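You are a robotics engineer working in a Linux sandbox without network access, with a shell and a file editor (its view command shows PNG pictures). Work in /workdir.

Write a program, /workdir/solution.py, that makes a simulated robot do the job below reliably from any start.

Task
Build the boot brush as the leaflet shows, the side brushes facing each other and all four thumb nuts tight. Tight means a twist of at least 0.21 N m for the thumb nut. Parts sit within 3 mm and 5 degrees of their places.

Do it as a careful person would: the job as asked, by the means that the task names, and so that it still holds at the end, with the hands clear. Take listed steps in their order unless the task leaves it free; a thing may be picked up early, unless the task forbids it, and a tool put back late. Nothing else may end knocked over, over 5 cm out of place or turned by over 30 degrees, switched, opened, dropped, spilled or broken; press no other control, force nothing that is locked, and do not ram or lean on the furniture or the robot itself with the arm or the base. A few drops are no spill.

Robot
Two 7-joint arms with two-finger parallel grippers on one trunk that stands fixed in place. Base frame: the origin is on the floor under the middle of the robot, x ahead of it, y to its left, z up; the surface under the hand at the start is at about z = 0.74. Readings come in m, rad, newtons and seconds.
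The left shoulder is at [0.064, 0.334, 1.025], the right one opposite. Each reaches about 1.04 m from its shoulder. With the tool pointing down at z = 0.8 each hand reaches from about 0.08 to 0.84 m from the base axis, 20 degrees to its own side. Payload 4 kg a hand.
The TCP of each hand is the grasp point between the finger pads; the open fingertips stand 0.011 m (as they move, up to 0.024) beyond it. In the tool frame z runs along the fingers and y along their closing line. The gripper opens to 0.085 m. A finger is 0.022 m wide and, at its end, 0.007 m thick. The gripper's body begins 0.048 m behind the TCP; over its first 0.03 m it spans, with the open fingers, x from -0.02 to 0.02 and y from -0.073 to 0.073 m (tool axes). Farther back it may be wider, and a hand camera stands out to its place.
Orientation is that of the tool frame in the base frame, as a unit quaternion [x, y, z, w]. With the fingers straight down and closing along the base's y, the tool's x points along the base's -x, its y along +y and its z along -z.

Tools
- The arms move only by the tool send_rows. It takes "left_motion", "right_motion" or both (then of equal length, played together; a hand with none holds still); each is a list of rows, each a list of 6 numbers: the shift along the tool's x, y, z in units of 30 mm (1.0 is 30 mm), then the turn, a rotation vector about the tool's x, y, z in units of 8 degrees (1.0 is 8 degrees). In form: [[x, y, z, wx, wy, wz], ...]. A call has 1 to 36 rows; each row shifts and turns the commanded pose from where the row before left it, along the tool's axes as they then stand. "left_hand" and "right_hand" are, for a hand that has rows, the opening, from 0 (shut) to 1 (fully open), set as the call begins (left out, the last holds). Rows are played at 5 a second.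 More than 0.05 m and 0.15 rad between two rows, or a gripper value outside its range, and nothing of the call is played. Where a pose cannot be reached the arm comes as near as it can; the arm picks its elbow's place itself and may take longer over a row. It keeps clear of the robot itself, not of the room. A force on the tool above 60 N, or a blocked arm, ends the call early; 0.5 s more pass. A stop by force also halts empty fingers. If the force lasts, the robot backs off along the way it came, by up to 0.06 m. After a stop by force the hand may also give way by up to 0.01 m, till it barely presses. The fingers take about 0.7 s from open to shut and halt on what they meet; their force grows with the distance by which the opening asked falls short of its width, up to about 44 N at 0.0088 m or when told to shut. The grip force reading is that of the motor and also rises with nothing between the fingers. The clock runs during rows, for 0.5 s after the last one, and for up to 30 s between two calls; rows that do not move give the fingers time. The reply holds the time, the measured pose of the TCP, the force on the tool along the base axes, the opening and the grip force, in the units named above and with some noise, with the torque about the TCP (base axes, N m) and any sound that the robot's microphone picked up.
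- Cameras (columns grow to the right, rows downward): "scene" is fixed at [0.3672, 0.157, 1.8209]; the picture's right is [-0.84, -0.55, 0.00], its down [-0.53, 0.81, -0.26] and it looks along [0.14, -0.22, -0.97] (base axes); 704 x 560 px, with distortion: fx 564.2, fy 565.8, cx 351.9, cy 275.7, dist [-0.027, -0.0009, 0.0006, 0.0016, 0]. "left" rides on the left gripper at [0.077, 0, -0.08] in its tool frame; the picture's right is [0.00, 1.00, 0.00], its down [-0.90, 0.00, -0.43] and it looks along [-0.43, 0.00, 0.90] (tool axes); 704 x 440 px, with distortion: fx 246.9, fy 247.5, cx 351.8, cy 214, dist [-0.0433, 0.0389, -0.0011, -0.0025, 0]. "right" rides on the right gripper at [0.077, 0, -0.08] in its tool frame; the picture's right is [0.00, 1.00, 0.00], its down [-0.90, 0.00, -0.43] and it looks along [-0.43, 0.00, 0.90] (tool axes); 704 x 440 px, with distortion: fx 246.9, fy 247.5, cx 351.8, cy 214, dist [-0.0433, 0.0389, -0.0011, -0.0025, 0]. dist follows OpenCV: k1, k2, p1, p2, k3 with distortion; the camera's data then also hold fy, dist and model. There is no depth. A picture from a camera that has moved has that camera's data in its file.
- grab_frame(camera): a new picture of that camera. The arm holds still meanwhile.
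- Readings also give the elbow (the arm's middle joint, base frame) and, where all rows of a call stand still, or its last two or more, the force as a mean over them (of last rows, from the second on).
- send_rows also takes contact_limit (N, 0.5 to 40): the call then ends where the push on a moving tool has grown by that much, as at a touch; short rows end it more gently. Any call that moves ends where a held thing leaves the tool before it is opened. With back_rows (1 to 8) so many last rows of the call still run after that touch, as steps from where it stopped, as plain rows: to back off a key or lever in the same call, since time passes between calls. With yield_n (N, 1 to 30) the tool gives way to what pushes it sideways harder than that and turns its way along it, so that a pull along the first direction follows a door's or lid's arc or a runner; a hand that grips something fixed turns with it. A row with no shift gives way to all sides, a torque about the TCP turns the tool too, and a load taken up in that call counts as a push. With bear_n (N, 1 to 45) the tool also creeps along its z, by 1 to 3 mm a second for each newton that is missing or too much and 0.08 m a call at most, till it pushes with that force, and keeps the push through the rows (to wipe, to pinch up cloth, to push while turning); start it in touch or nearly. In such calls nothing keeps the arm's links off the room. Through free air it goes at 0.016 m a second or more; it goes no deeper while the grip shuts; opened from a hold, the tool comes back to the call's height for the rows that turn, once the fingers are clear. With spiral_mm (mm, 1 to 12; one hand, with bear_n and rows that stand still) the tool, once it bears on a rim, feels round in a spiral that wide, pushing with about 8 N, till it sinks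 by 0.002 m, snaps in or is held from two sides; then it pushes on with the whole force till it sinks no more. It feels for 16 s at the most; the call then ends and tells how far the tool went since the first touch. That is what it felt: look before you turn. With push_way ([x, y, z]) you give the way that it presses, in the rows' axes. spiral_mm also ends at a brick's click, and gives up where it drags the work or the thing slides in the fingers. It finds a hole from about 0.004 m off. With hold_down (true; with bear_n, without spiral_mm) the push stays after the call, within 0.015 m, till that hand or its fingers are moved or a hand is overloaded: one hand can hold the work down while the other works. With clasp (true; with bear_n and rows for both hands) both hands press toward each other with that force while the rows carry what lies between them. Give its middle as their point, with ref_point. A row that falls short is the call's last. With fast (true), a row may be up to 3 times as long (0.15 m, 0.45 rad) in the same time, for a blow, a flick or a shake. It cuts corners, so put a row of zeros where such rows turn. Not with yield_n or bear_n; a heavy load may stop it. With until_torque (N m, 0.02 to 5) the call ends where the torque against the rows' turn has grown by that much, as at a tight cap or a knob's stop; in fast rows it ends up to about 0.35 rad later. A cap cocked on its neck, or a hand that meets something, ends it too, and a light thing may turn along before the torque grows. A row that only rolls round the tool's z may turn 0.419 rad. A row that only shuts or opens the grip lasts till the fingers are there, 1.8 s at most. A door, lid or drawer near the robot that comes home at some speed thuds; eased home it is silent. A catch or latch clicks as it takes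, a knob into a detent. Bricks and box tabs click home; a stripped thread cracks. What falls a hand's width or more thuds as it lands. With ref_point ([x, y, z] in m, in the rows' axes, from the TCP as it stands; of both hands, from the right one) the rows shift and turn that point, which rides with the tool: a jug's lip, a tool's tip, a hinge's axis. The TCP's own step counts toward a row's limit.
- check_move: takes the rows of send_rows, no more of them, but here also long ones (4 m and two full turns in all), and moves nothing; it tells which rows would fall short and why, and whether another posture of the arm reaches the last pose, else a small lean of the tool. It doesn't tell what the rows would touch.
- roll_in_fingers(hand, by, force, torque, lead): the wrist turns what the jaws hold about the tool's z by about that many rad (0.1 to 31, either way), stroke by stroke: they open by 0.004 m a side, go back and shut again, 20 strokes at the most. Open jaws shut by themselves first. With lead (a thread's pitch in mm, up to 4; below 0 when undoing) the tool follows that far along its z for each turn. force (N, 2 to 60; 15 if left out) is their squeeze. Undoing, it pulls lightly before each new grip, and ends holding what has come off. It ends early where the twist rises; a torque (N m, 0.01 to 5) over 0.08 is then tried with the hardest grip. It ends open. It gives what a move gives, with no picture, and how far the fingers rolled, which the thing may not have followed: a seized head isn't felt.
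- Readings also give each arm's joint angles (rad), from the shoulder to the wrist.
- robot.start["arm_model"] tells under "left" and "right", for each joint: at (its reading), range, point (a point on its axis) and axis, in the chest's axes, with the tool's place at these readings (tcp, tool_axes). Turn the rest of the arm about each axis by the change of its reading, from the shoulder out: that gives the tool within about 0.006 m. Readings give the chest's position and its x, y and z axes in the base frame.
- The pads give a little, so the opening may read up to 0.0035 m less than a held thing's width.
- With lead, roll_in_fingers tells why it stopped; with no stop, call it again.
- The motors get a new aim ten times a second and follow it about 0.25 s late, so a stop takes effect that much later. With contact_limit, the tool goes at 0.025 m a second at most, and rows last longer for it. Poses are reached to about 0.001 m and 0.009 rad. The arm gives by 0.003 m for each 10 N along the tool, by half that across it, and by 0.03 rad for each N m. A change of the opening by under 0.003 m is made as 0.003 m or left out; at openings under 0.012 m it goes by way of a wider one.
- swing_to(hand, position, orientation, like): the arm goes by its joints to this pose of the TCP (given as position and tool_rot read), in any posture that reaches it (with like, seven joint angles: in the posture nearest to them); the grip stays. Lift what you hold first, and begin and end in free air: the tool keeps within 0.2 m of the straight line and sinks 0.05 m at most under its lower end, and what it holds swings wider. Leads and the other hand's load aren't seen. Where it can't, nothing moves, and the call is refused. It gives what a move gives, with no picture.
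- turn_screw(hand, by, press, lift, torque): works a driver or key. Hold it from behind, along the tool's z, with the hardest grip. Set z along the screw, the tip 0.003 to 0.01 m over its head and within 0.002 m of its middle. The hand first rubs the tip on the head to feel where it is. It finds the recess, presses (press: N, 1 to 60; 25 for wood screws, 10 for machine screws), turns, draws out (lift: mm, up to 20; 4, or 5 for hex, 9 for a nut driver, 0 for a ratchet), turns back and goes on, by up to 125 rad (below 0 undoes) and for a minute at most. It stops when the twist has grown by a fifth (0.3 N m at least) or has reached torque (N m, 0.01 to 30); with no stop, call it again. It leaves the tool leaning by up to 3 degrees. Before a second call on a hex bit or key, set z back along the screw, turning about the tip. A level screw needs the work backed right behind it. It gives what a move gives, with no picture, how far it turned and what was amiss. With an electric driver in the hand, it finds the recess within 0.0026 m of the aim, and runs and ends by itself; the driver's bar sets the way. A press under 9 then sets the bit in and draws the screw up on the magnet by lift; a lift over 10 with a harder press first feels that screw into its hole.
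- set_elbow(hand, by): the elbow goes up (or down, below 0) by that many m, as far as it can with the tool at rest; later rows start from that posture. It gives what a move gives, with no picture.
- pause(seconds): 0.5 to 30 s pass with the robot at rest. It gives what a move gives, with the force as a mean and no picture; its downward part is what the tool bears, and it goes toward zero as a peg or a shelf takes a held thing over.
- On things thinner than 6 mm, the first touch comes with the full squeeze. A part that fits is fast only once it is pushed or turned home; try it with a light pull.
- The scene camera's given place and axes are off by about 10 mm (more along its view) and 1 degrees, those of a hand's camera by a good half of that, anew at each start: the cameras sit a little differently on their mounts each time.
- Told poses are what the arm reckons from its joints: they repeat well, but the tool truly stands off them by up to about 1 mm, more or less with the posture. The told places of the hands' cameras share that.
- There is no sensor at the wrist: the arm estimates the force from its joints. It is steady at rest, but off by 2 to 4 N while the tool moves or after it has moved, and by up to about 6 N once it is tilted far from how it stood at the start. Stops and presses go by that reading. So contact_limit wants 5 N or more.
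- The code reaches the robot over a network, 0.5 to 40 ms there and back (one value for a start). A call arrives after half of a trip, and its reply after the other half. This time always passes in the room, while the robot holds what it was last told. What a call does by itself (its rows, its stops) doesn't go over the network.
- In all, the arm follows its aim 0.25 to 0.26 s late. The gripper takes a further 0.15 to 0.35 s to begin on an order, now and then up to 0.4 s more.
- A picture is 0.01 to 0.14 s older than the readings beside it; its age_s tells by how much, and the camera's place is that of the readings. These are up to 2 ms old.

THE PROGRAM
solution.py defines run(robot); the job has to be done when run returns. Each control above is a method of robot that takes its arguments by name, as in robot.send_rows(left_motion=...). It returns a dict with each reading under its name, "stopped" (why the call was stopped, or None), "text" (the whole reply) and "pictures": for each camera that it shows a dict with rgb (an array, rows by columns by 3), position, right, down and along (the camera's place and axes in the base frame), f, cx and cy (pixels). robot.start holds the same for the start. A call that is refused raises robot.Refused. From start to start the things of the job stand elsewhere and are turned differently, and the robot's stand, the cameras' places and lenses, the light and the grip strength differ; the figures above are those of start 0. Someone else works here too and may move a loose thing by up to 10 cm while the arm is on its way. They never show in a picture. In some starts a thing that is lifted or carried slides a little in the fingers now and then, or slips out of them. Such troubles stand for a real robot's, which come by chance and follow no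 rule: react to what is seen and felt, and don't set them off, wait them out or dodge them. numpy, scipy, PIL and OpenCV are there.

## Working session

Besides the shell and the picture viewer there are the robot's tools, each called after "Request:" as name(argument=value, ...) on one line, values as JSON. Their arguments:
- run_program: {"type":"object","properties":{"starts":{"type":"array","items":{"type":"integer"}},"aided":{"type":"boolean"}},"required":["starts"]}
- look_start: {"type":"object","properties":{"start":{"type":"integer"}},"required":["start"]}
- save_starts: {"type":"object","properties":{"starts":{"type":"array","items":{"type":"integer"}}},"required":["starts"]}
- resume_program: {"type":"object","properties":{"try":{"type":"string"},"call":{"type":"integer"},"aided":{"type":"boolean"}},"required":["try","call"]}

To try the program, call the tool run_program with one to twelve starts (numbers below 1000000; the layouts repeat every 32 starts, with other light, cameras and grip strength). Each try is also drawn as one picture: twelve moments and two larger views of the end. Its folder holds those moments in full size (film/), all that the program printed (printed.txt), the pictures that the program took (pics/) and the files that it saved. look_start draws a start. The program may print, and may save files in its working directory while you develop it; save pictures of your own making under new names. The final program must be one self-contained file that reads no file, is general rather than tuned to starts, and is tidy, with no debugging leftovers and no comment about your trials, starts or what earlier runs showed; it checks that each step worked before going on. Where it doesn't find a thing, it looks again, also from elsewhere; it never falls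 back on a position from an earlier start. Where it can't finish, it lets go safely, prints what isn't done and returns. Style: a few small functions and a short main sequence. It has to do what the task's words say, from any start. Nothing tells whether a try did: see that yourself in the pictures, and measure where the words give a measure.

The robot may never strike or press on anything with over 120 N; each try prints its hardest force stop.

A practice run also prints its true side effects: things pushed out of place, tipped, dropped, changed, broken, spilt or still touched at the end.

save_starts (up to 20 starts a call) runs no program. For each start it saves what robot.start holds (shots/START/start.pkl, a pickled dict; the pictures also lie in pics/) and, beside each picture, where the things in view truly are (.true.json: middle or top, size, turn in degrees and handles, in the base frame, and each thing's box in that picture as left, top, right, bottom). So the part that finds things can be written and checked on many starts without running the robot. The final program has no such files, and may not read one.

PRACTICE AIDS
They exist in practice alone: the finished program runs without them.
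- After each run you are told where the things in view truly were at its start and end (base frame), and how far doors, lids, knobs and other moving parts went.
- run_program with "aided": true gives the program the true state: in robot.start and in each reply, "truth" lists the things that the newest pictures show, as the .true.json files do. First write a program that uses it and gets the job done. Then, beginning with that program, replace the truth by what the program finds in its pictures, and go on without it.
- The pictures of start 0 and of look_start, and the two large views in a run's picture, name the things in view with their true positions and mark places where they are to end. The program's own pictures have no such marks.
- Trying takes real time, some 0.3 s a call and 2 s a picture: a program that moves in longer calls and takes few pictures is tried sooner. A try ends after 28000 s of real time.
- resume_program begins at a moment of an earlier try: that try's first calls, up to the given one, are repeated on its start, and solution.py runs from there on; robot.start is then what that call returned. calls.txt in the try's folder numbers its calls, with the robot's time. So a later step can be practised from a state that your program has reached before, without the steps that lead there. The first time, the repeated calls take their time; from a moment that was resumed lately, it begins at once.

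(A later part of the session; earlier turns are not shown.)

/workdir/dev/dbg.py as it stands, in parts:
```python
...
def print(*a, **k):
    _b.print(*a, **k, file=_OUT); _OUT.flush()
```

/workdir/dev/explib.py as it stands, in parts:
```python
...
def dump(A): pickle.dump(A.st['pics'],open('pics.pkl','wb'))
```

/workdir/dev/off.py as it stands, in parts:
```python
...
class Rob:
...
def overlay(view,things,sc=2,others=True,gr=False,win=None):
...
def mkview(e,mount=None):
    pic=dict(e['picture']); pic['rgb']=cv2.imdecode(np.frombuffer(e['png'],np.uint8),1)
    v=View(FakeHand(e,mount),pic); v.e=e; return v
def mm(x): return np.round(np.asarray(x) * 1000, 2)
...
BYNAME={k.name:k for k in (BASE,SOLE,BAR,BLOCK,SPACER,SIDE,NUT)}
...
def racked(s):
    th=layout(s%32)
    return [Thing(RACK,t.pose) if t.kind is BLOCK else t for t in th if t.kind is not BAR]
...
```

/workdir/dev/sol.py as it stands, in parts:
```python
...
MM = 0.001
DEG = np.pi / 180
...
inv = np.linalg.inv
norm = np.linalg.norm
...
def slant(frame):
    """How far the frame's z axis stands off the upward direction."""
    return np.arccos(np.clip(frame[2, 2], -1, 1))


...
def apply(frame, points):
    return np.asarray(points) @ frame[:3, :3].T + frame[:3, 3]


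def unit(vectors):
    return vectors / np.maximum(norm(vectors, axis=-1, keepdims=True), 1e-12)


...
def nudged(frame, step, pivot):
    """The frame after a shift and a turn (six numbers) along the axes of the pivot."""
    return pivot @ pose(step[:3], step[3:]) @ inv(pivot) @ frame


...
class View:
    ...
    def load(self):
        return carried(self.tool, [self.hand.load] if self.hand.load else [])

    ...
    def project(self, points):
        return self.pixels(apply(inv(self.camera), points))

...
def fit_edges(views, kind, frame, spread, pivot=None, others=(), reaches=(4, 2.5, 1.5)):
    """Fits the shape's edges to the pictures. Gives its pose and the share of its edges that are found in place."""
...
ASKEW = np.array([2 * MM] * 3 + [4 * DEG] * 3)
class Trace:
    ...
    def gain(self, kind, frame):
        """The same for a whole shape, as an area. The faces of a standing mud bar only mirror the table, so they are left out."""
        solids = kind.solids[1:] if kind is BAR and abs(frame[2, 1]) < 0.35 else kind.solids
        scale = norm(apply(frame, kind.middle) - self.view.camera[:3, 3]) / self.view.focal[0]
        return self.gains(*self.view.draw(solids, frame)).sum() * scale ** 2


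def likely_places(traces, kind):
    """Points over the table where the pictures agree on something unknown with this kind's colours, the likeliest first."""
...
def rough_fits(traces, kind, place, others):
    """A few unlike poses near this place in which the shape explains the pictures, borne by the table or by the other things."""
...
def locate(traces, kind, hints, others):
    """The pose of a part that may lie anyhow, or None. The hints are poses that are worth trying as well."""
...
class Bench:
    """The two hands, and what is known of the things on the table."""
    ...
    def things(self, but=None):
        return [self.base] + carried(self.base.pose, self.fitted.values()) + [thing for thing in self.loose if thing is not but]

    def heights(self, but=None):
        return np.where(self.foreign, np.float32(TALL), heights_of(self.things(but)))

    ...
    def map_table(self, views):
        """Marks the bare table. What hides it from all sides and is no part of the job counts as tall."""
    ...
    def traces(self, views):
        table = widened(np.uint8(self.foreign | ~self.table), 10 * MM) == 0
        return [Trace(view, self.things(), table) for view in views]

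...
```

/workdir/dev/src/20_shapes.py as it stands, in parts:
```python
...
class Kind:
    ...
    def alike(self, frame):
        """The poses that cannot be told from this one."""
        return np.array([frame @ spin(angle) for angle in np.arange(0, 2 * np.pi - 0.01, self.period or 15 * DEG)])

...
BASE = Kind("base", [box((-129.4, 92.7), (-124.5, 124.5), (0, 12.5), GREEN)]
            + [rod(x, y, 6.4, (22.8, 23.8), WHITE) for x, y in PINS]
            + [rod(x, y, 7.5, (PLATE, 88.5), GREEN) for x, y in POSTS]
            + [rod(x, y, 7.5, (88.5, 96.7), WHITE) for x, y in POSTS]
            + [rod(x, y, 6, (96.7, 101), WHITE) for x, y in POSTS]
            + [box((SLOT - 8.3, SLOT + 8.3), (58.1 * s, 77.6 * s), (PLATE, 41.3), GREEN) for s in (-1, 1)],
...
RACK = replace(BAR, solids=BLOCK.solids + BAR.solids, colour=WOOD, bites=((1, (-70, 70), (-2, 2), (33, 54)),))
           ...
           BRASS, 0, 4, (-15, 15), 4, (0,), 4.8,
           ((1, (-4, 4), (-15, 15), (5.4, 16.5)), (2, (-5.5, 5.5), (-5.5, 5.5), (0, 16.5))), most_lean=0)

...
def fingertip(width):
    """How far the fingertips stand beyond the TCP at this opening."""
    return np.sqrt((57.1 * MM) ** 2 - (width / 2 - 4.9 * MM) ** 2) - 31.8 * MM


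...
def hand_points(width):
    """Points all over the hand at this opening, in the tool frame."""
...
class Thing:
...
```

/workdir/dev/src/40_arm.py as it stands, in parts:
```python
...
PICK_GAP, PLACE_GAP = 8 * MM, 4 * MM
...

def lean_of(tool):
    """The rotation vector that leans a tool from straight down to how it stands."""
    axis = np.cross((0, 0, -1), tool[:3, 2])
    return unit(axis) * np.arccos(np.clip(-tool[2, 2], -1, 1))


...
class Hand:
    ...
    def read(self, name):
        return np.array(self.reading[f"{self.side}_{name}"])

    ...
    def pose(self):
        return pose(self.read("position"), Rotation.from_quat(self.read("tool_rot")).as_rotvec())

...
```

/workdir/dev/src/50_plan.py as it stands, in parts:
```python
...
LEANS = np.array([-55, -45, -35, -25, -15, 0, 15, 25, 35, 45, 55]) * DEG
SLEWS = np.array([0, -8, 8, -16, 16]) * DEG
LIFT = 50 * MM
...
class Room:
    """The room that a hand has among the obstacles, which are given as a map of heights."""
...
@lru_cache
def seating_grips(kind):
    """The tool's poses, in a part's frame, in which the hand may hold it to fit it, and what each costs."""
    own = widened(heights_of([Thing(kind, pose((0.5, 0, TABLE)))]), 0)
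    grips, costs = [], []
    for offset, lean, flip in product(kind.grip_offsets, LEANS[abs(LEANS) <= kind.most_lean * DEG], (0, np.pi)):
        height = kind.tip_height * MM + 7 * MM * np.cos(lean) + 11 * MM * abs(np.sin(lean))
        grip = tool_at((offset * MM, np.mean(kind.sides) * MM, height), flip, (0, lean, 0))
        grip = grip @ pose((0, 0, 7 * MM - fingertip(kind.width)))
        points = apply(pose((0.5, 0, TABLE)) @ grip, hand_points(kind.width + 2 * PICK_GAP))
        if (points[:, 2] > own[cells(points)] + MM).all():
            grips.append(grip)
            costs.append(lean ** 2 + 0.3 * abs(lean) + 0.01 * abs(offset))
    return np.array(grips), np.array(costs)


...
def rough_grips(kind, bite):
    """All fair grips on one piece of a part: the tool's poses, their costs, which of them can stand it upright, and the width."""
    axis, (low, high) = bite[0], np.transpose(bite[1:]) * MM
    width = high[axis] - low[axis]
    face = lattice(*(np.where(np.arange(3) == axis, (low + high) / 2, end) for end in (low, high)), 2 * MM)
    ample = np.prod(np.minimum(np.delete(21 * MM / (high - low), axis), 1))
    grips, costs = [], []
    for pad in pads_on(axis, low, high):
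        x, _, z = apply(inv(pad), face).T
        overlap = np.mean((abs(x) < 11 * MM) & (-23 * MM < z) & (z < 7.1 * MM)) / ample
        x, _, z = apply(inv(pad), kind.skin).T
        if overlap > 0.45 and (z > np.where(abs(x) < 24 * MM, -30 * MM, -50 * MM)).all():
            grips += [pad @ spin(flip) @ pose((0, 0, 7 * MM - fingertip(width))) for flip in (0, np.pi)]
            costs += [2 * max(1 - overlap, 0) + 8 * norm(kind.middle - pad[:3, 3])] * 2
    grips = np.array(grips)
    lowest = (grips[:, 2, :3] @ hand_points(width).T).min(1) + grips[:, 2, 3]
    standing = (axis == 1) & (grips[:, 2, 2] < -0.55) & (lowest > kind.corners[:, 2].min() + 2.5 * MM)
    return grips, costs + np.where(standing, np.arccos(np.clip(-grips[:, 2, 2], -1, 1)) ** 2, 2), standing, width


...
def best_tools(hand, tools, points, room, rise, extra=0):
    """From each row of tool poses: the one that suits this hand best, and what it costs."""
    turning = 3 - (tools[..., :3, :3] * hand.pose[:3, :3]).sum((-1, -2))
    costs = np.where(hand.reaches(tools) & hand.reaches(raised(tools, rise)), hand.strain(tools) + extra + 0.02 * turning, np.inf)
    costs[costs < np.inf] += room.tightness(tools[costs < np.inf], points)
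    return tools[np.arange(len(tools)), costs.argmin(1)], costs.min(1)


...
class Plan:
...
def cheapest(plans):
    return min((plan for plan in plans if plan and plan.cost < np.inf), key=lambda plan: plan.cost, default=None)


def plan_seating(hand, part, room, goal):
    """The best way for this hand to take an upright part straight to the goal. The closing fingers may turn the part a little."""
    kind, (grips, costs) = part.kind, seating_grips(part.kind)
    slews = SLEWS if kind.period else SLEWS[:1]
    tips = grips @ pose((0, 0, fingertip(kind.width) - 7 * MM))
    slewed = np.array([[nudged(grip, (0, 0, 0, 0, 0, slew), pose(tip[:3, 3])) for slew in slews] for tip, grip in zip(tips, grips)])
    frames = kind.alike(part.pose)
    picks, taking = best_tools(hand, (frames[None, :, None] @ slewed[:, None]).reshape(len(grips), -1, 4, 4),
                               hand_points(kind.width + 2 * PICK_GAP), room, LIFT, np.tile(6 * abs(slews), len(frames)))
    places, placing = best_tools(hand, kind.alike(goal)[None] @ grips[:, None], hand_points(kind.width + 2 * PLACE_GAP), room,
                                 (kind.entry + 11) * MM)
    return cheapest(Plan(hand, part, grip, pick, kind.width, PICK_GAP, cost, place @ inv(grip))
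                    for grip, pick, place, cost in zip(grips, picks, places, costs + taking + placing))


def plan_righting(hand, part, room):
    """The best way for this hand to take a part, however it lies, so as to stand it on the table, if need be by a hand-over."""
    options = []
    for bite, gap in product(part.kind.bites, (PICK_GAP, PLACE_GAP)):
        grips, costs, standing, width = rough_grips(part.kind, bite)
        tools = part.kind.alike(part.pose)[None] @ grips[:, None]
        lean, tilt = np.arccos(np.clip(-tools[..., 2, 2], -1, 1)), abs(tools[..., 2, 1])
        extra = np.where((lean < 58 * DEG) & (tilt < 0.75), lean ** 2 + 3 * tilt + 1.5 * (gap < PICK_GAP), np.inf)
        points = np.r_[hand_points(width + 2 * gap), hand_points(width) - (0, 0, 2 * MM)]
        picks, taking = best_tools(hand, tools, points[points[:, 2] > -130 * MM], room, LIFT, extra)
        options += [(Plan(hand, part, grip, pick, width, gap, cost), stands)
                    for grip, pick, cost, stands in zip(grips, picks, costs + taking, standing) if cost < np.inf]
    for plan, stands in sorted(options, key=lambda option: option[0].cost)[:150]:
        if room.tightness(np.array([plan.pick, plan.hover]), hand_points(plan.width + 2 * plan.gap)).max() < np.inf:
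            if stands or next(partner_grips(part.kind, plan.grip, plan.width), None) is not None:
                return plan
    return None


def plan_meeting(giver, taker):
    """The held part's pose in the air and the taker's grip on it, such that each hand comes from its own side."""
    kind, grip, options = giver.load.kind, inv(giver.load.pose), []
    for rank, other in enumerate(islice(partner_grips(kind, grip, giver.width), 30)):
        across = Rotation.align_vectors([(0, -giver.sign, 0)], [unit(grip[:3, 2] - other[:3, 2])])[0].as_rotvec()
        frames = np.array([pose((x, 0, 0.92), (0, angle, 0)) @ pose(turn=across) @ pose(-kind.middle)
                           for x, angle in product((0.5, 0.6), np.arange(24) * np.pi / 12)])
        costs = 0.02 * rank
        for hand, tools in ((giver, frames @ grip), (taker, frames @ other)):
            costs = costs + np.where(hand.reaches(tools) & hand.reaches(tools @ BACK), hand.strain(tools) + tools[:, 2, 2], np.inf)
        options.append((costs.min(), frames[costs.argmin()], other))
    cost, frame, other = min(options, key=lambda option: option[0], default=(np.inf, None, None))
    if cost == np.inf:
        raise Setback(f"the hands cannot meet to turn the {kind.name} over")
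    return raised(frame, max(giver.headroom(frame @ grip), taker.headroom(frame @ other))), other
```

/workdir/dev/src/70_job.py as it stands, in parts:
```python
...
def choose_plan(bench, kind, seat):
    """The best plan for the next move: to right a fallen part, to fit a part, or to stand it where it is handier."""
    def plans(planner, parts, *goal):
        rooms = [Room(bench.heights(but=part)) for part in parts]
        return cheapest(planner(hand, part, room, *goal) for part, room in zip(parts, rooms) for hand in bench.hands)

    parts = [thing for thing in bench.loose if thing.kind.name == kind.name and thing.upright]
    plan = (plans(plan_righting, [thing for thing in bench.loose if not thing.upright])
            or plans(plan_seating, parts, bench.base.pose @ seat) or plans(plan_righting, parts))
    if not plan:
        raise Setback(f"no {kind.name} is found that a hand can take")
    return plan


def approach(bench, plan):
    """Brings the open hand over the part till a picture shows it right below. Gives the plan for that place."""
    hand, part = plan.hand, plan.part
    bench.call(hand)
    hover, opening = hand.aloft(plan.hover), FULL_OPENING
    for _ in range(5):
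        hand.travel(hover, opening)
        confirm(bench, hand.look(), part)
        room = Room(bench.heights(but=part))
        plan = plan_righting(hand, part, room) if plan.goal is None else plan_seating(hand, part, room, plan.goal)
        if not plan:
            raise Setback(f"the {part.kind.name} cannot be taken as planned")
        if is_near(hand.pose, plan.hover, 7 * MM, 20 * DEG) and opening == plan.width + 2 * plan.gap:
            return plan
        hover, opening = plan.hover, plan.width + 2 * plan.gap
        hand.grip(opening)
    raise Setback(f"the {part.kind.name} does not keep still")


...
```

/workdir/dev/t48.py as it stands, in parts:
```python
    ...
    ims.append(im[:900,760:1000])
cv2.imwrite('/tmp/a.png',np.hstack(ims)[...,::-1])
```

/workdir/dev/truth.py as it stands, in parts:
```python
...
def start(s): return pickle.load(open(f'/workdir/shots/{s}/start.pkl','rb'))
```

```bash
cd /workdir; python3 - <<'EOF'
def sub(path, old, new, count=1):
    s=open(path).read()
    assert s.count(old)>=1, (path, old)
    open(path,'w').write(s.replace(old,new) if count==0 else s.replace(old,new,count))
p='dev/src/50_plan.py'
sub(p,"LEANS[abs(LEANS) <= kind.most_lean * DEG]","LEANS")
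sub(p,'''def seating_grips(kind):
    """The tool's poses, in a part's frame, in which the hand may hold it to fit it, and what each costs."""''','''def upright_grips(kind):
    """The tool's poses, in a part's frame, in which the hand may take it as it stands and fit it, and what each costs."""''')
t=open(p).read()
a=t.index("def plan_seating("); b=t.index("def plan_righting(")
t=t[:a]+'''def plan_upright(hand, part, room, goal):
    """The best way for this hand to take an upright part, and fit it if there is a goal. The closing fingers may turn it a little."""
    kind, (grips, costs) = part.kind, upright_grips(part.kind)
    slews = SLEWS if kind.period else SLEWS[:1]
    tips = grips @ pose((0, 0, fingertip(kind.width) - 7 * MM))
    slewed = np.array([[nudged(grip, (0, 0, 0, 0, 0, slew), pose(tip[:3, 3])) for slew in slews] for tip, grip in zip(tips, grips)])
    frames = kind.alike(part.pose)
    picks, taking = best_tools(hand, (frames[None, :, None] @ slewed[:, None]).reshape(len(grips), -1, 4, 4),
                               hand_points(kind.width + 2 * PICK_GAP), room, LIFT, np.tile(6 * abs(slews), len(frames)))
    goals = [None] * len(grips)
    if goal is not None:
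        places, placing = best_tools(hand, kind.alike(goal)[None] @ grips[:, None], hand_points(kind.width + 2 * PLACE_GAP), room,
                                     (kind.entry + 11) * MM)
        goals, costs = places @ inv(grips), np.where(leaning(grips) < kind.most_lean * DEG, costs + placing, np.inf)
    return cheapest(Plan(hand, part, grip, pick, kind.width, PICK_GAP, cost, goal)
                    for grip, pick, cost, goal in zip(grips, picks, costs + taking, goals))


'''+t[b:]
t=t.replace("def plan_righting(","def plan_rough(")
t=t.replace("lean, tilt = np.arccos(np.clip(-tools[..., 2, 2], -1, 1)), abs(tools[..., 2, 1])","lean, tilt = leaning(tools), abs(tools[..., 2, 1])")
t=t.replace("lean ** 2 + 3 * tilt + 1.5 * (gap < PICK_GAP)","1 + lean ** 2 + 3 * tilt + 1.5 * (gap < PICK_GAP)")
t=t.replace("(grips[:, 2, 2] < -0.55)","(leaning(grips) < 57 * DEG)").replace("np.arccos(np.clip(-grips[:, 2, 2], -1, 1)) ** 2","leaning(grips) ** 2")
t=t.replace('''def plan_meeting(''','''def plan_for(hand, part, room, goal=None):
    """The best way for this hand to take the part to the goal, or, without one, to stand it on the table; None if there is none."""
    plan = plan_upright(hand, part, room, goal) if part.upright else None
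    return plan_rough(hand, part, room) if not plan and goal is None else plan


def plan_meeting(''')
open(p,'w').write(t)
sub('dev/src/40_arm.py','''def lean_of(tool):
    """The rotation vector that leans a tool from straight down to how it stands."""
    axis = np.cross((0, 0, -1), tool[:3, 2])
    return unit(axis) * np.arccos(np.clip(-tool[2, 2], -1, 1))
''','''def leaning(tools):
    """How far tools stand off the downward direction."""
    return np.arccos(np.clip(-tools[..., 2, 2], -1, 1))


def lean_of(tool):
    """The rotation vector that leans a tool from straight down to how it stands."""
    return unit(np.cross((0, 0, -1), tool[:3, 2])) * leaning(tool)
''')
sub('dev/src/20_shapes.py',"most_lean=0)","most_lean=1)")
j='dev/src/70_job.py'
sub(j,"seating_grips","upright_grips")
sub(j,'''    def plans(planner, parts, *goal):
        rooms = [Room(bench.heights(but=part)) for part in parts]
        return cheapest(planner(hand, part, room, *goal) for part, room in zip(parts, rooms) for hand in bench.hands)
''','''    def best(parts, goal=None):
        rooms = [Room(bench.heights(but=part)) for part in parts]
        return cheapest(plan_for(hand, part, room, goal) for part, room in zip(parts, rooms) for hand in bench.hands)
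''')
sub(j,'''    plan = (plans(plan_righting, [thing for thing in bench.loose if not thing.upright])
            or plans(plan_seating, parts, bench.base.pose @ seat) or plans(plan_righting, parts))
''','''    plan = best([thing for thing in bench.loose if not thing.upright]) or best(parts, bench.base.pose @ seat) or best(parts)
''')
sub(j,'''        room = Room(bench.heights(but=part))
        plan = plan_righting(hand, part, room) if plan.goal is None else plan_seating(hand, part, room, plan.goal)
''','''        plan = plan_for(hand, part, Room(bench.heights(but=part)), plan.goal)
''')
sub(j,"plan_seating(","plan_upright(",0)
EOF
bash dev/build.sh; cd dev;  export OMP_NUM_THREADS=1 OPENBLAS_NUM_THREADS=1; time python3 t28.py | cut -c1-200
```

```text
1 97: drag[-15.  -0.   0.] sol0 sol0 sol0 mul45*->[ 0.48 -0.18] mul0 spr0 spr25 spr15 spr35 sil0 sir0 thr0 thr0*->[ 0.46 -0.16] thl0 thr0 thr0
2 2: drag[-30.  48.   0.] sol0 sol0 sol0 mul0 spl15 spl15 spr0 spr25 sir0 sil0 thl0 thr0*->[0.4 0. ] thl0 thr0 thr0*->[0.4 0. ] thl0
3 99: sor0 sol0 sol0 mul15 spr0 spr0 spr0 spr15 sir0 sil0 thr0 thr0 thr0 thr15*->[0.44 0.  ] thl0
4 4: sol0 sol0 sol15*->[0.5 0.3] sol0 mul15 spl0 spl0 spr25 spr25 sir0 sil0 thr0 thr0 thr15*->[0.46 0.12] thr0 thr15*->[0.46 0.12] thr0
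5 101: sol0 sol0 sol15*->[0.46 0.36] sol0 mul0 spl0 spl0 spr25 spr15 sil0 sir0 thr0 thr0 thr15*->[0.4  0.02] thr0 thr15*->[0.4 0. ] thl0
6 102: sor0 sol0 sor55*->[0.44 0.08] sor0 mul0 spr0 spr0 spr15 spr35 sir0 sir15 thr0 thr0 thr0 thr0
7 103: sor0 sol0 sol0 mul0 spr0 spr0 spr0 spr0 sir0 sir0 thr0 thr0 thr0 thr15*->[0.42 0.08] thr0
8 200: drag[-75.  23.   0.] sol0 sol0 sol0 mul45*->[0.62 0.34] mul0 spl35 spr0 spr0 spr0 sil0 sir0 thr0*->[ 0.54 -0.16] thl0 thr0 thr35*->[ 0.56 -0.18] thr0 thr45*->[ 0.56 -0.18] thr0
9 201: sor0 sol0 sol0 mul15 spr0 spl15 spr0 spr15 sir0 sil0 thl0 thl0 thr0 thr0*->[0.44 0.  ] thl0
10 202: drag[-34.  14.   0.] sol0 sol0 sol25*->[ 0.42 -0.26] sol0 mul0 spl0 spl0 spl35 spr0 sil0 sir0 thl0 thl0 thr0*->[0.4 0. ] thl0 thr0
11 203: sol0 sol0 sol25*->[0.52 0.36] sol0 mul0 spr0 spr0 spr0 spr25 sil0 sil0 thr0 thr0 thr0 thr0*->[ 0.44 -0.02] thl0
12 204: sol0 sol0 sol15*->[ 0.42 -0.1 ] sol0 mul15 spl0 spl0 spr0 spr25 sir0 sil0 thr0 thr0 thr0 thr25*->[ 0.4  -0.08] thl0
13 205: drag[-23.  16.   0.] sol0 sol0 sol0 mul0 spr15 spr0 spr0 spr15 sir0 sil0 thl0 thr0 thr0 thr15*->[ 0.46 -0.06] thl0
14 206: sol0 sol0 sol0 mul0 spl0 spr0 spr0 spr15 sir15 sir0 thr0 thr0 thr0 thr15*->[0.4  0.02] thl0
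15 207: sor0 sol0 sol0 mul15 spr0 spr0 spr0 spr0 sir0 sir0 thr0 thr0 thr0 thr0
16 208: sol0 sol0 sol15*->[0.5  0.36] sol0 mul0 spr0 spr0 spr15 spr0 sil0 sir0 thr0 thr0 thr15*->[0.46 0.2 ] thl0 thr25*->[ 0.46 -0.16] thl0
17 17: drag[-23.  16.   0.] sor0 sol0 sol0 mul15 spl0 spl0 spr0 spr0 sir0 sil0 thr0 thl0 thr0 thr0
18 210: sor0 sol0 sol0 mul0 spl0 spr0 spr0 spr0 sir0 sir15 thr0 thr0 thl0*->[0.38 0.  ] thr0 thl0
19 211: sol0 sol0 sol0 mul0 spl0 spl0 spr0 spr25 sil0 sil15 thr0 thr0 thr0 thr15*->[0.4  0.02] thl0
20 212: sol0 sol0 sor55*->[0.58 0.3 ] sol0 mul0 spl0 spr0 spr0 spr0 sir0 sil45 thr0 thr0 thr0 thr0
21 213: sol0 sol0 sol0 mul0 spl0 spl0 spr0 spr0 sir0 sil15 thr0 thr0 thr0 thr15*->[0.4  0.12] thl0
22 214: sol0 sol0 sol0 mul35*->[0.52 0.28] mul0 spl0 spr0 spr0 spr0 sil0 sir0 thr0 thr0 thr0 thr15*->[0.42 0.14] thl0
23 23: sol0 sol0 sor25*->[0.74 0.12] sol0 mul0 spl0 spl0 spl0 spr35 sil0 sir0 thr0 thr0 thr0 thr15*->[0.38 0.  ] thl0
24 216: drag[-59. -35.   0.] sor0 sol0*->[0.54 0.08] sor0 sol15*->[0.54 0.08] sor0 mul35*->[0.56 0.12] mur0 spr0 spr0 spr0 spr0 sir15 sir0 thr0 thr0 thr0 thr25*->[0.5  0.02] thr0
25 217: sol0 sol15*->[ 0.46 -0.2 ] sol0 sol35*->[ 0.72 -0.18] sor0 mul0 spl0 spr0 spr0 spr15 sir0 sil0 thl0 thr0 thr0 thr15*->[0.4  0.02] thl0
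26 218: sor0 sol0 sol0 mul0 spr0 spr0 spr15 spr0 sir0 sil0 thr0 thr0 thr0*->[0.4  0.02] thl0 thr0
27 219: sor0 sol0 sor35*->[0.5  0.28] sol0 mul15 spr0 spr0 spr0 spr35 sir0 sil0 thr0 thr0 thr0 thr0*->[0.44 0.  ] thl0
28 220: sol0 sol0 sol0 mul0 spl0 spl0 spl15 spr25 sil0 sir15 thr0 thr0 thr0 thl45*->[ 0.46 -0.1 ] thl0
29 221: sor0 sor0 sol0 mul0 spr0 spr0 spr0 spr25 sir0 sir45 thr0 thr0 thr0 thr0
30 222: drag[-15.  -0.   0.] sol0 sol0 sol0 mul0 spr0 spr0 spl25 spr0 sil0 sir0 thr0 thr0 thr0*->[ 0.46 -0.12] thl0 thr15*->[ 0.46 -0.12] thl0
31 31: sol0 sol0 sol15*->[0.48 0.36] sol0 mul0 spr0 spr0 spr0 spl35 sir0 sil0 thr0 thr0 thr0 thr15*->[ 0.42 -0.18] thl0
real	1m2.749s
user	2m0.164s
sys	0m2.293s
```

```bash
cd /workdir/dev; export OMP_NUM_THREADS=1 OPENBLAS_NUM_THREADS=1; cat > t51.py <<'EOF'
from t28 import *
C=pickle.load(open('/tmp/falls.pkl','rb'))
@lru_cache
def MAPS(st):
    import os
    fn=f'/tmp/maps{st}.npz'
    if not os.path.exists(fn):
        d=glob.glob(f'/workdir/runs/02[23]_start{st}')[0]; L=pickle.load(open(d+'/views.pkl','rb'))
        M={e['side']:e['mount'] for e in L}
        vs=[mkview(e,M[e['side']]) for e in L if 'survey' in e['where'] or 'calibrate' in e['where'] or 'views_from' in e['where']][:16]
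        b=Bench(Rob(start(int(st)%32))); th=racked(int(st)); b.base=[t for t in th if t.kind is BASE][0]; b.loose=[t for t in th if t.kind is not BASE]
        b.map_table(vs); np.savez(fn,table=b.table,foreign=b.foreign)
    z=np.load(fn); return z['table'],z['foreign']
def bench_of(c):
    f=c['fall']; st=c['name'][:3]; b=Bench(Rob(start(int(st)%32))); b.table,b.foreign=MAPS(st); b.base=Thing(BASE,f['base'])
    b.fitted={n:Thing(BYNAME[k],p) for n,(k,p) in enumerate(f['fitted'])}; b.loose=[Thing(RACK if k=='mud bar' else BYNAME[k],p) for k,p in f['loose']]
    return b
def job(cs):
    res=[]; strays=[]
    for c in cs:
        t0=time.time(); b=bench_of(c); b.loose+=strays; kind=BYNAME[c['fall']['kind']]; views=[mkview(e) for e in c['es']]
        fr=locate(b.traces(views),kind,[c['fall']['pose']],b.things())
        name={'spacer':'post spacer'}.get(kind.name,kind.name); ts=[t for t in c['strays'] if t['name']==name]
        if fr is None: print(c['name'],kind.name,'NONE',[(t['centre'],t['tilt']) for t in ts],flush=True); continue
        th=Thing(kind,fr); m=th.middle; t=min(ts,key=lambda t:norm(np.array(t['centre'])-m),default=None)
        print(c['name'],kind.name[:6],len(views),f"foot{th.foot*1000:.0f}",'err',mm(np.array(t['centre'])-m).round(1) if t else None,'tilt',t and t['tilt'],f"s{slant(fr)/DEG:.0f} t{time.time()-t0:.0f}",flush=True)
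        strays.append(th); res.append((c['name'],fr))
    return res
if __name__=='__main__':
    G={}
    for c in C:
        if len(sys.argv)<2 or c['name'][:3] in sys.argv[1:]: G.setdefault(c['name'][:3],[]).append(c)
    R=sum(Pool(2).map(job,list(G.values()),1),[])
    if len(sys.argv)<2: pickle.dump(dict(R),open('/tmp/fallres.pkl','wb'))
EOF
time python3 t51.py | sort
```

```text
212_37 mud bar NONE [([0.449, -0.016, 0.777], 0)]
221_26 sole b 7 foot0 err [-0.2 -0.2 -0.5] tilt 0 s0 t6
222_80 thumb  7 foot0 err [ 0.4 -0.6 -0.2] tilt 0 s0 t4
225_41 mud bar NONE [([0.561, 0.137, 0.791], 12)]
225_49 spacer 2 foot0 err [-0.2 -0.1 -0. ] tilt 90 s90 t1
225_53 side brush NONE [([0.504, 0.084, 0.816], 15)]
225_62 thumb nut NONE []
225_71 spacer 3 foot0 err None tilt None s90 t1
225_76 side b 4 foot-0 err None tilt None s88 t4
225_82 thumb  4 foot0 err None tilt None s180 t1
225_88 spacer NONE []
227_33 mud ba 5 foot40 err [-0.5 -0.3 -0.3] tilt 23 s23 t5
227_40 spacer 4 foot14 err [0.6 0.4 0.1] tilt 0 s0 t1
227_46 side b 5 foot13 err [-0.2  0.2 -0.1] tilt 90 s90 t5
227_53 thumb  6 foot0 err None tilt None s180 t2
227_61 spacer 3 foot0 err None tilt None s90 t1
227_81 thumb nut NONE []
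230_61 side brush NONE [([0.566, -0.226, 0.804], 129)]
230_66 thumb  4 foot0 err [-1.   0.1 -0.2] tilt 0 s0 t1
230_72 side b 7 foot0 err [-0.4 -0.4 -0.5] tilt 90 s90 t6
230_81 thumb  4 foot41 err [-0.4  0.1 -0.6] tilt 122 s123 t3
230_87 thumb nut NONE []
230_94 thumb  4 foot97 err None tilt None s1 t2
231_35 mud ba 7 foot14 err [-0.1 -0.2 -1.2] tilt 36 s34 t5
231_44 spacer 7 foot14 err [-0.   0.2 -0.3] tilt 0 s0 t2
231_53 side b 7 foot53 err [ 0.3 -0.4  0.6] tilt 90 s90 t9
231_62 thumb  7 foot97 err [-0.4 -0.1  0.2] tilt 0 s0 t2
231_71 spacer 7 foot14 err [ 0.1  0.1 -0.7] tilt 0 s0 t2
231_80 side b 7 foot53 err [0.3 0.3 0.3] tilt 6 s6 t10
231_89 thumb  7 foot53 err [-0.5 -0.2  0.6] tilt 0 s2 t3
232_103 thumb nut NONE [([1.011, 0.088, 0.015], 90), ([0.545, 0.007, 0.801], 0), ([0.594, 0.168, 0.748], 0), ([1.035, 0.124, 0.015], 90)]
232_73 side b 7 foot44 err [ 0.7 -0.2  0.8] tilt 69 s70 t11
232_82 thumb  4 foot0 err [ 0.2  0.3 -0.2] tilt 0 s0 t1
232_88 thumb  4 foot0 err [ 0.9  0.1 -0.2] tilt 0 s0 t1
232_94 thumb  7 foot53 err [-0.2 -0.3 -0.2] tilt 0 s1 t2
239_69 thumb nut NONE [([0.584, -0.119, 0.776], 91)]
239_75 thumb  4 foot0 err [-0.1 -0.5 -0.2] tilt 0 s0 t1
239_81 thumb  5 foot96 err [-0.2 -0.3  0.6] tilt 0 s2 t2
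239_88 thumb  7 foot0 err [ 0.2 -0.  -0.2] tilt 0 s0 t2
245_51 spacer 3 foot0 err [ 0.2  0.  -0. ] tilt 90 s90 t3
245_56 side b 4 foot-1 err [ 0.3 -0.3  0.4] tilt 85 s85 t4
245_62 thumb  3 foot0 err [-0.  -0.3 -0.2] tilt 0 s0 t1
245_67 spacer 5 foot14 err [ 0.2 -0.1 -0.3] tilt 0 s0 t2
245_74 side brush NONE [([0.726, 0.044, 0.76], 6), ([0.582, -0.194, 0.779], 85)]
245_77 thumb  7 foot53 err [-0.2 -0.4 -0.1] tilt 0 s1 t2
245_86 thumb  4 foot0 err [-0.2 -0.4  0.4] tilt 90 s90 t1
246_28 sole b 7 foot13 err [0.2 0.5 0.3] tilt 114 s117 t6
246_37 mud ba 6 foot-4 err [-0.4  0.2  2. ] tilt 93 s83 t4
246_45 spacer 7 foot12 err [ 0.  -0.6  0.6] tilt 90 s87 t2
246_54 side b 7 foot-1 err [ 0.2 -0.5  0.9] tilt 13 s13 t7
246_63 thumb  7 foot-2 err [-0.3 -2.7  5.4] tilt 146 s31 t2
246_72 spacer 3 foot0 err [ 0.7 -0.3 -0. ] tilt 90 s90 t1
246_77 side b 6 foot0 err [ 0.4 -0.3  0. ] tilt 6 s0 t5
249_30 sole b 3 foot0 err [ 0.   0.3 -0.5] tilt 0 s0 t4
249_35 spacer 6 foot0 err [ 0.7 -0.3 -0. ] tilt 90 s90 t2
249_43 side b 7 foot0 err [-0.6 -0.2  0. ] tilt 6 s0 t7
249_52 thumb  5 foot0 err [-0.3 -0.5  0.4] tilt 90 s90 t2
249_74 side b 7 foot13 err [ 0.4 -0.2  0.5] tilt 1 s1 t6
249_83 thumb nut NONE [([0.601, -0.371, 0.755], 90), ([0.141, 0.087, 0.054], 0)]
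249_92 spacer 7 foot14 err [-0.1 -0.4  0.2] tilt 0 s0 t2
251_50 spacer 4 foot0 err None tilt None s0 t3
251_56 side b 3 foot0 err None tilt None s90 t3
251_61 thumb  7 foot96 err None tilt None s2 t2
251_70 spacer 4 foot53 err None tilt None s0 t1
251_76 side b 6 foot-1 err [ 0.2 -1.2  0.4] tilt 93 s87 t6
251_84 thumb  4 foot0 err [ 0.7 -1.4 -0.2] tilt 0 s0 t1
251_90 thumb  6 foot0 err None tilt None s0 t2
253_28 sole b 7 foot13 err [ 0.2 -0.1 -0.2] tilt 19 s21 t6
253_37 mud ba 4 foot0 err [ 0.   1.2 -0. ] tilt 90 s90 t2
253_43 spacer 7 foot14 err [-0.2  0.5 -0. ] tilt 0 s0 t2
253_52 side b 3 foot0 err [ 0.2 -0.7 -0.5] tilt 90 s90 t2
253_57 thumb  5 foot0 err [-0.2 -0.2 -0.2] tilt 0 s0 t1
253_64 spacer 7 foot0 err [ 0.4  0.3 -0. ] tilt 90 s90 t2
253_73 side b 7 foot13 err [ 0.1 -0.2 -0.1] tilt 90 s89 t7
real	2m19.060s
user	4m18.104s
sys	0m2.704s
```

```bash
cd /workdir/dev; export OMP_NUM_THREADS=1 OPENBLAS_NUM_THREADS=1; cat > t52.py <<'EOF'
from t51 import *
R=pickle.load(open('/tmp/fallres.pkl','rb'))
rows=[]
for nm in sys.argv[1:]:
    c=[c for c in C if c['name']==nm][0]; b=bench_of(c); kind=BYNAME[c['fall']['kind']]
    b.loose+=[Thing(BYNAME[d['fall']['kind']],R[d['name']]) for d in C[:C.index(c)] if d['name'][:3]==nm[:3] and d['name'] in R]
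    views=[mkview(e) for e in c['es']]; tr=b.traces(views)
    name={'spacer':'post spacer'}.get(kind.name,kind.name); t=min([t for t in c['strays'] if t['name']==name],key=lambda t:norm(np.array(t['centre'])-c['fall']['pose'][:3,3]))
    print(nm,t['centre'],t['tilt'],t['yaw']); best=None
    for place in islice(likely_places(tr,kind),3):
        o=[]
        for f in rough_fits(tr,kind,place,b.things()):
            f,e=fit_edges(views,kind,f,ASKEW*(1,1,1,1,1,kind.period>0),f@pose(kind.middle),b.things(),(3,2,1.5)); g=sum(x.gain(kind,f) for x in tr)
            o.append(f"d{norm(apply(f,kind.middle)-t['centre'])*1000:.0f} s{slant(f)/DEG:.0f} e{e:.2f} g{g*1e6/len(views):.0f}")
            if best is None or e>best[0]: best=(e,f)
        print('   place',mm(place-t['centre']).round(),' | '.join(o))
    rows.append(np.hstack([overlay(v,[Thing(kind,best[1])] if best else [],sc=1.5 if kind.period else 3,win=(v.project([t['centre']])[0],(190,125))) for v in (views*2)[:4]]))
cv2.imwrite('/tmp/a.png',np.vstack(rows)[...,::-1])
EOF
python3 t52.py 212_37 225_41 225_53 230_61 239_69 246_63 246_37
```

```text
212_37 [0.449, -0.016, 0.777] 0 -89.0
   place [  1. -18.  23.] d46 s90 e0.32 g-60 | d54 s90 e0.18 g-79 | d54 s87 e0.28 g-111 | d51 s90 e0.22 g-127
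   place [ 169. -100.   33.] d216 s24 e0.33 g7 | d212 s12 e0.31 g5 | d207 s54 e0.31 g-1 | d198 s36 e0.27 g-4555
225_41 [0.561, 0.137, 0.791] 12 -171.0
   place [ 3.  1. 18.] d37 s79 e0.25 g-21 | d35 s90 e0.21 g-66 | d37 s90 e0.24 g-36 | d36 s91 e0.24 g-79
225_53 [0.504, 0.084, 0.816] 15 2.0
   place [-10.  -4. -23.] d5 s11 e0.39 g18051 | d14 s3 e0.32 g17891 | d32 s85 e0.35 g13684 | d8 s62 e0.36 g11662
   place [ -13. -113.  -61.] d31 s15 e0.23 g16369 | d27 s15 e0.27 g16560 | d96 s88 e0.30 g3419 | d41 s84 e0.34 g5033
   place [276. 214. -70.] d355 s45 e0.00 g0 | d358 s57 e0.00 g0 | d362 s65 e0.00 g0 | d363 s74 e0.00 g0
230_61 [0.566, -0.226, 0.804] 129 -106.0
   place [ -5.   1. -22.] d2 s52 e0.54 g14665 | d13 s65 e0.24 g10930 | d6 s22 e0.16 g10616 | d7 s76 e0.29 g6079
   place [-91.  79. -46.] d89 s40 e0.18 g8147 | d74 s86 e0.21 g7672 | d85 s35 e0.14 g6348 | d119 s1 e0.20 g3416
239_69 [0.584, -0.119, 0.776] 91 -108.0
   place [ 0.  1. 11.] d4 s116 e0.48 g587 | d6 s52 e0.46 g585 | d3 s96 e0.52 g583 | d6 s134 e0.47 g554
   place [-14. -77.  17.] d79 s82 e0.11 g428 | d72 s141 e0.17 g376 | d78 s141 e0.20 g365
   place [ -9.  -2. -30.] d4 s116 e0.51 g590 | d13 s76 e0.54 g555 | d7 s69 e0.41 g557 | d7 s102 e0.48 g556
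246_63 [0.587, -0.149, 0.755] 146 102.0
   place [-0.  1.  2.] d6 s31 e0.78 g1402 | d6 s19 e0.58 g1385 | d3 s164 e0.50 g1364
   place [-5. -2. 31.] d8 s14 e0.60 g1396 | d2 s169 e0.51 g1368 | d6 s33 e0.76 g1401 | d1 s150 e0.77 g1365
   place [ 277. -130.   47.] d365 s91 e0.63 g732 | d370 s72 e0.33 g655 | d367 s120 e0.33 g654 | d368 s74 e0.33 g694
246_37 [0.684, 0.048, 0.75] 93 -148.0
   place [ 1.  4. 13.] d2 s83 e0.70 g12072 | d2 s83 e0.71 g12064
   place [202.  93.  35.] d209 s64 e0.41 g2667 | d259 s29 e0.16 g2537 | d231 s50 e0.15 g2052
   place [ 108. -315.   10.] d404 s63 e0.48 g1682 | d383 s57 e0.35 g1167 | d385 s88 e0.60 g1618 | d290 s23 e0.34 g638
```

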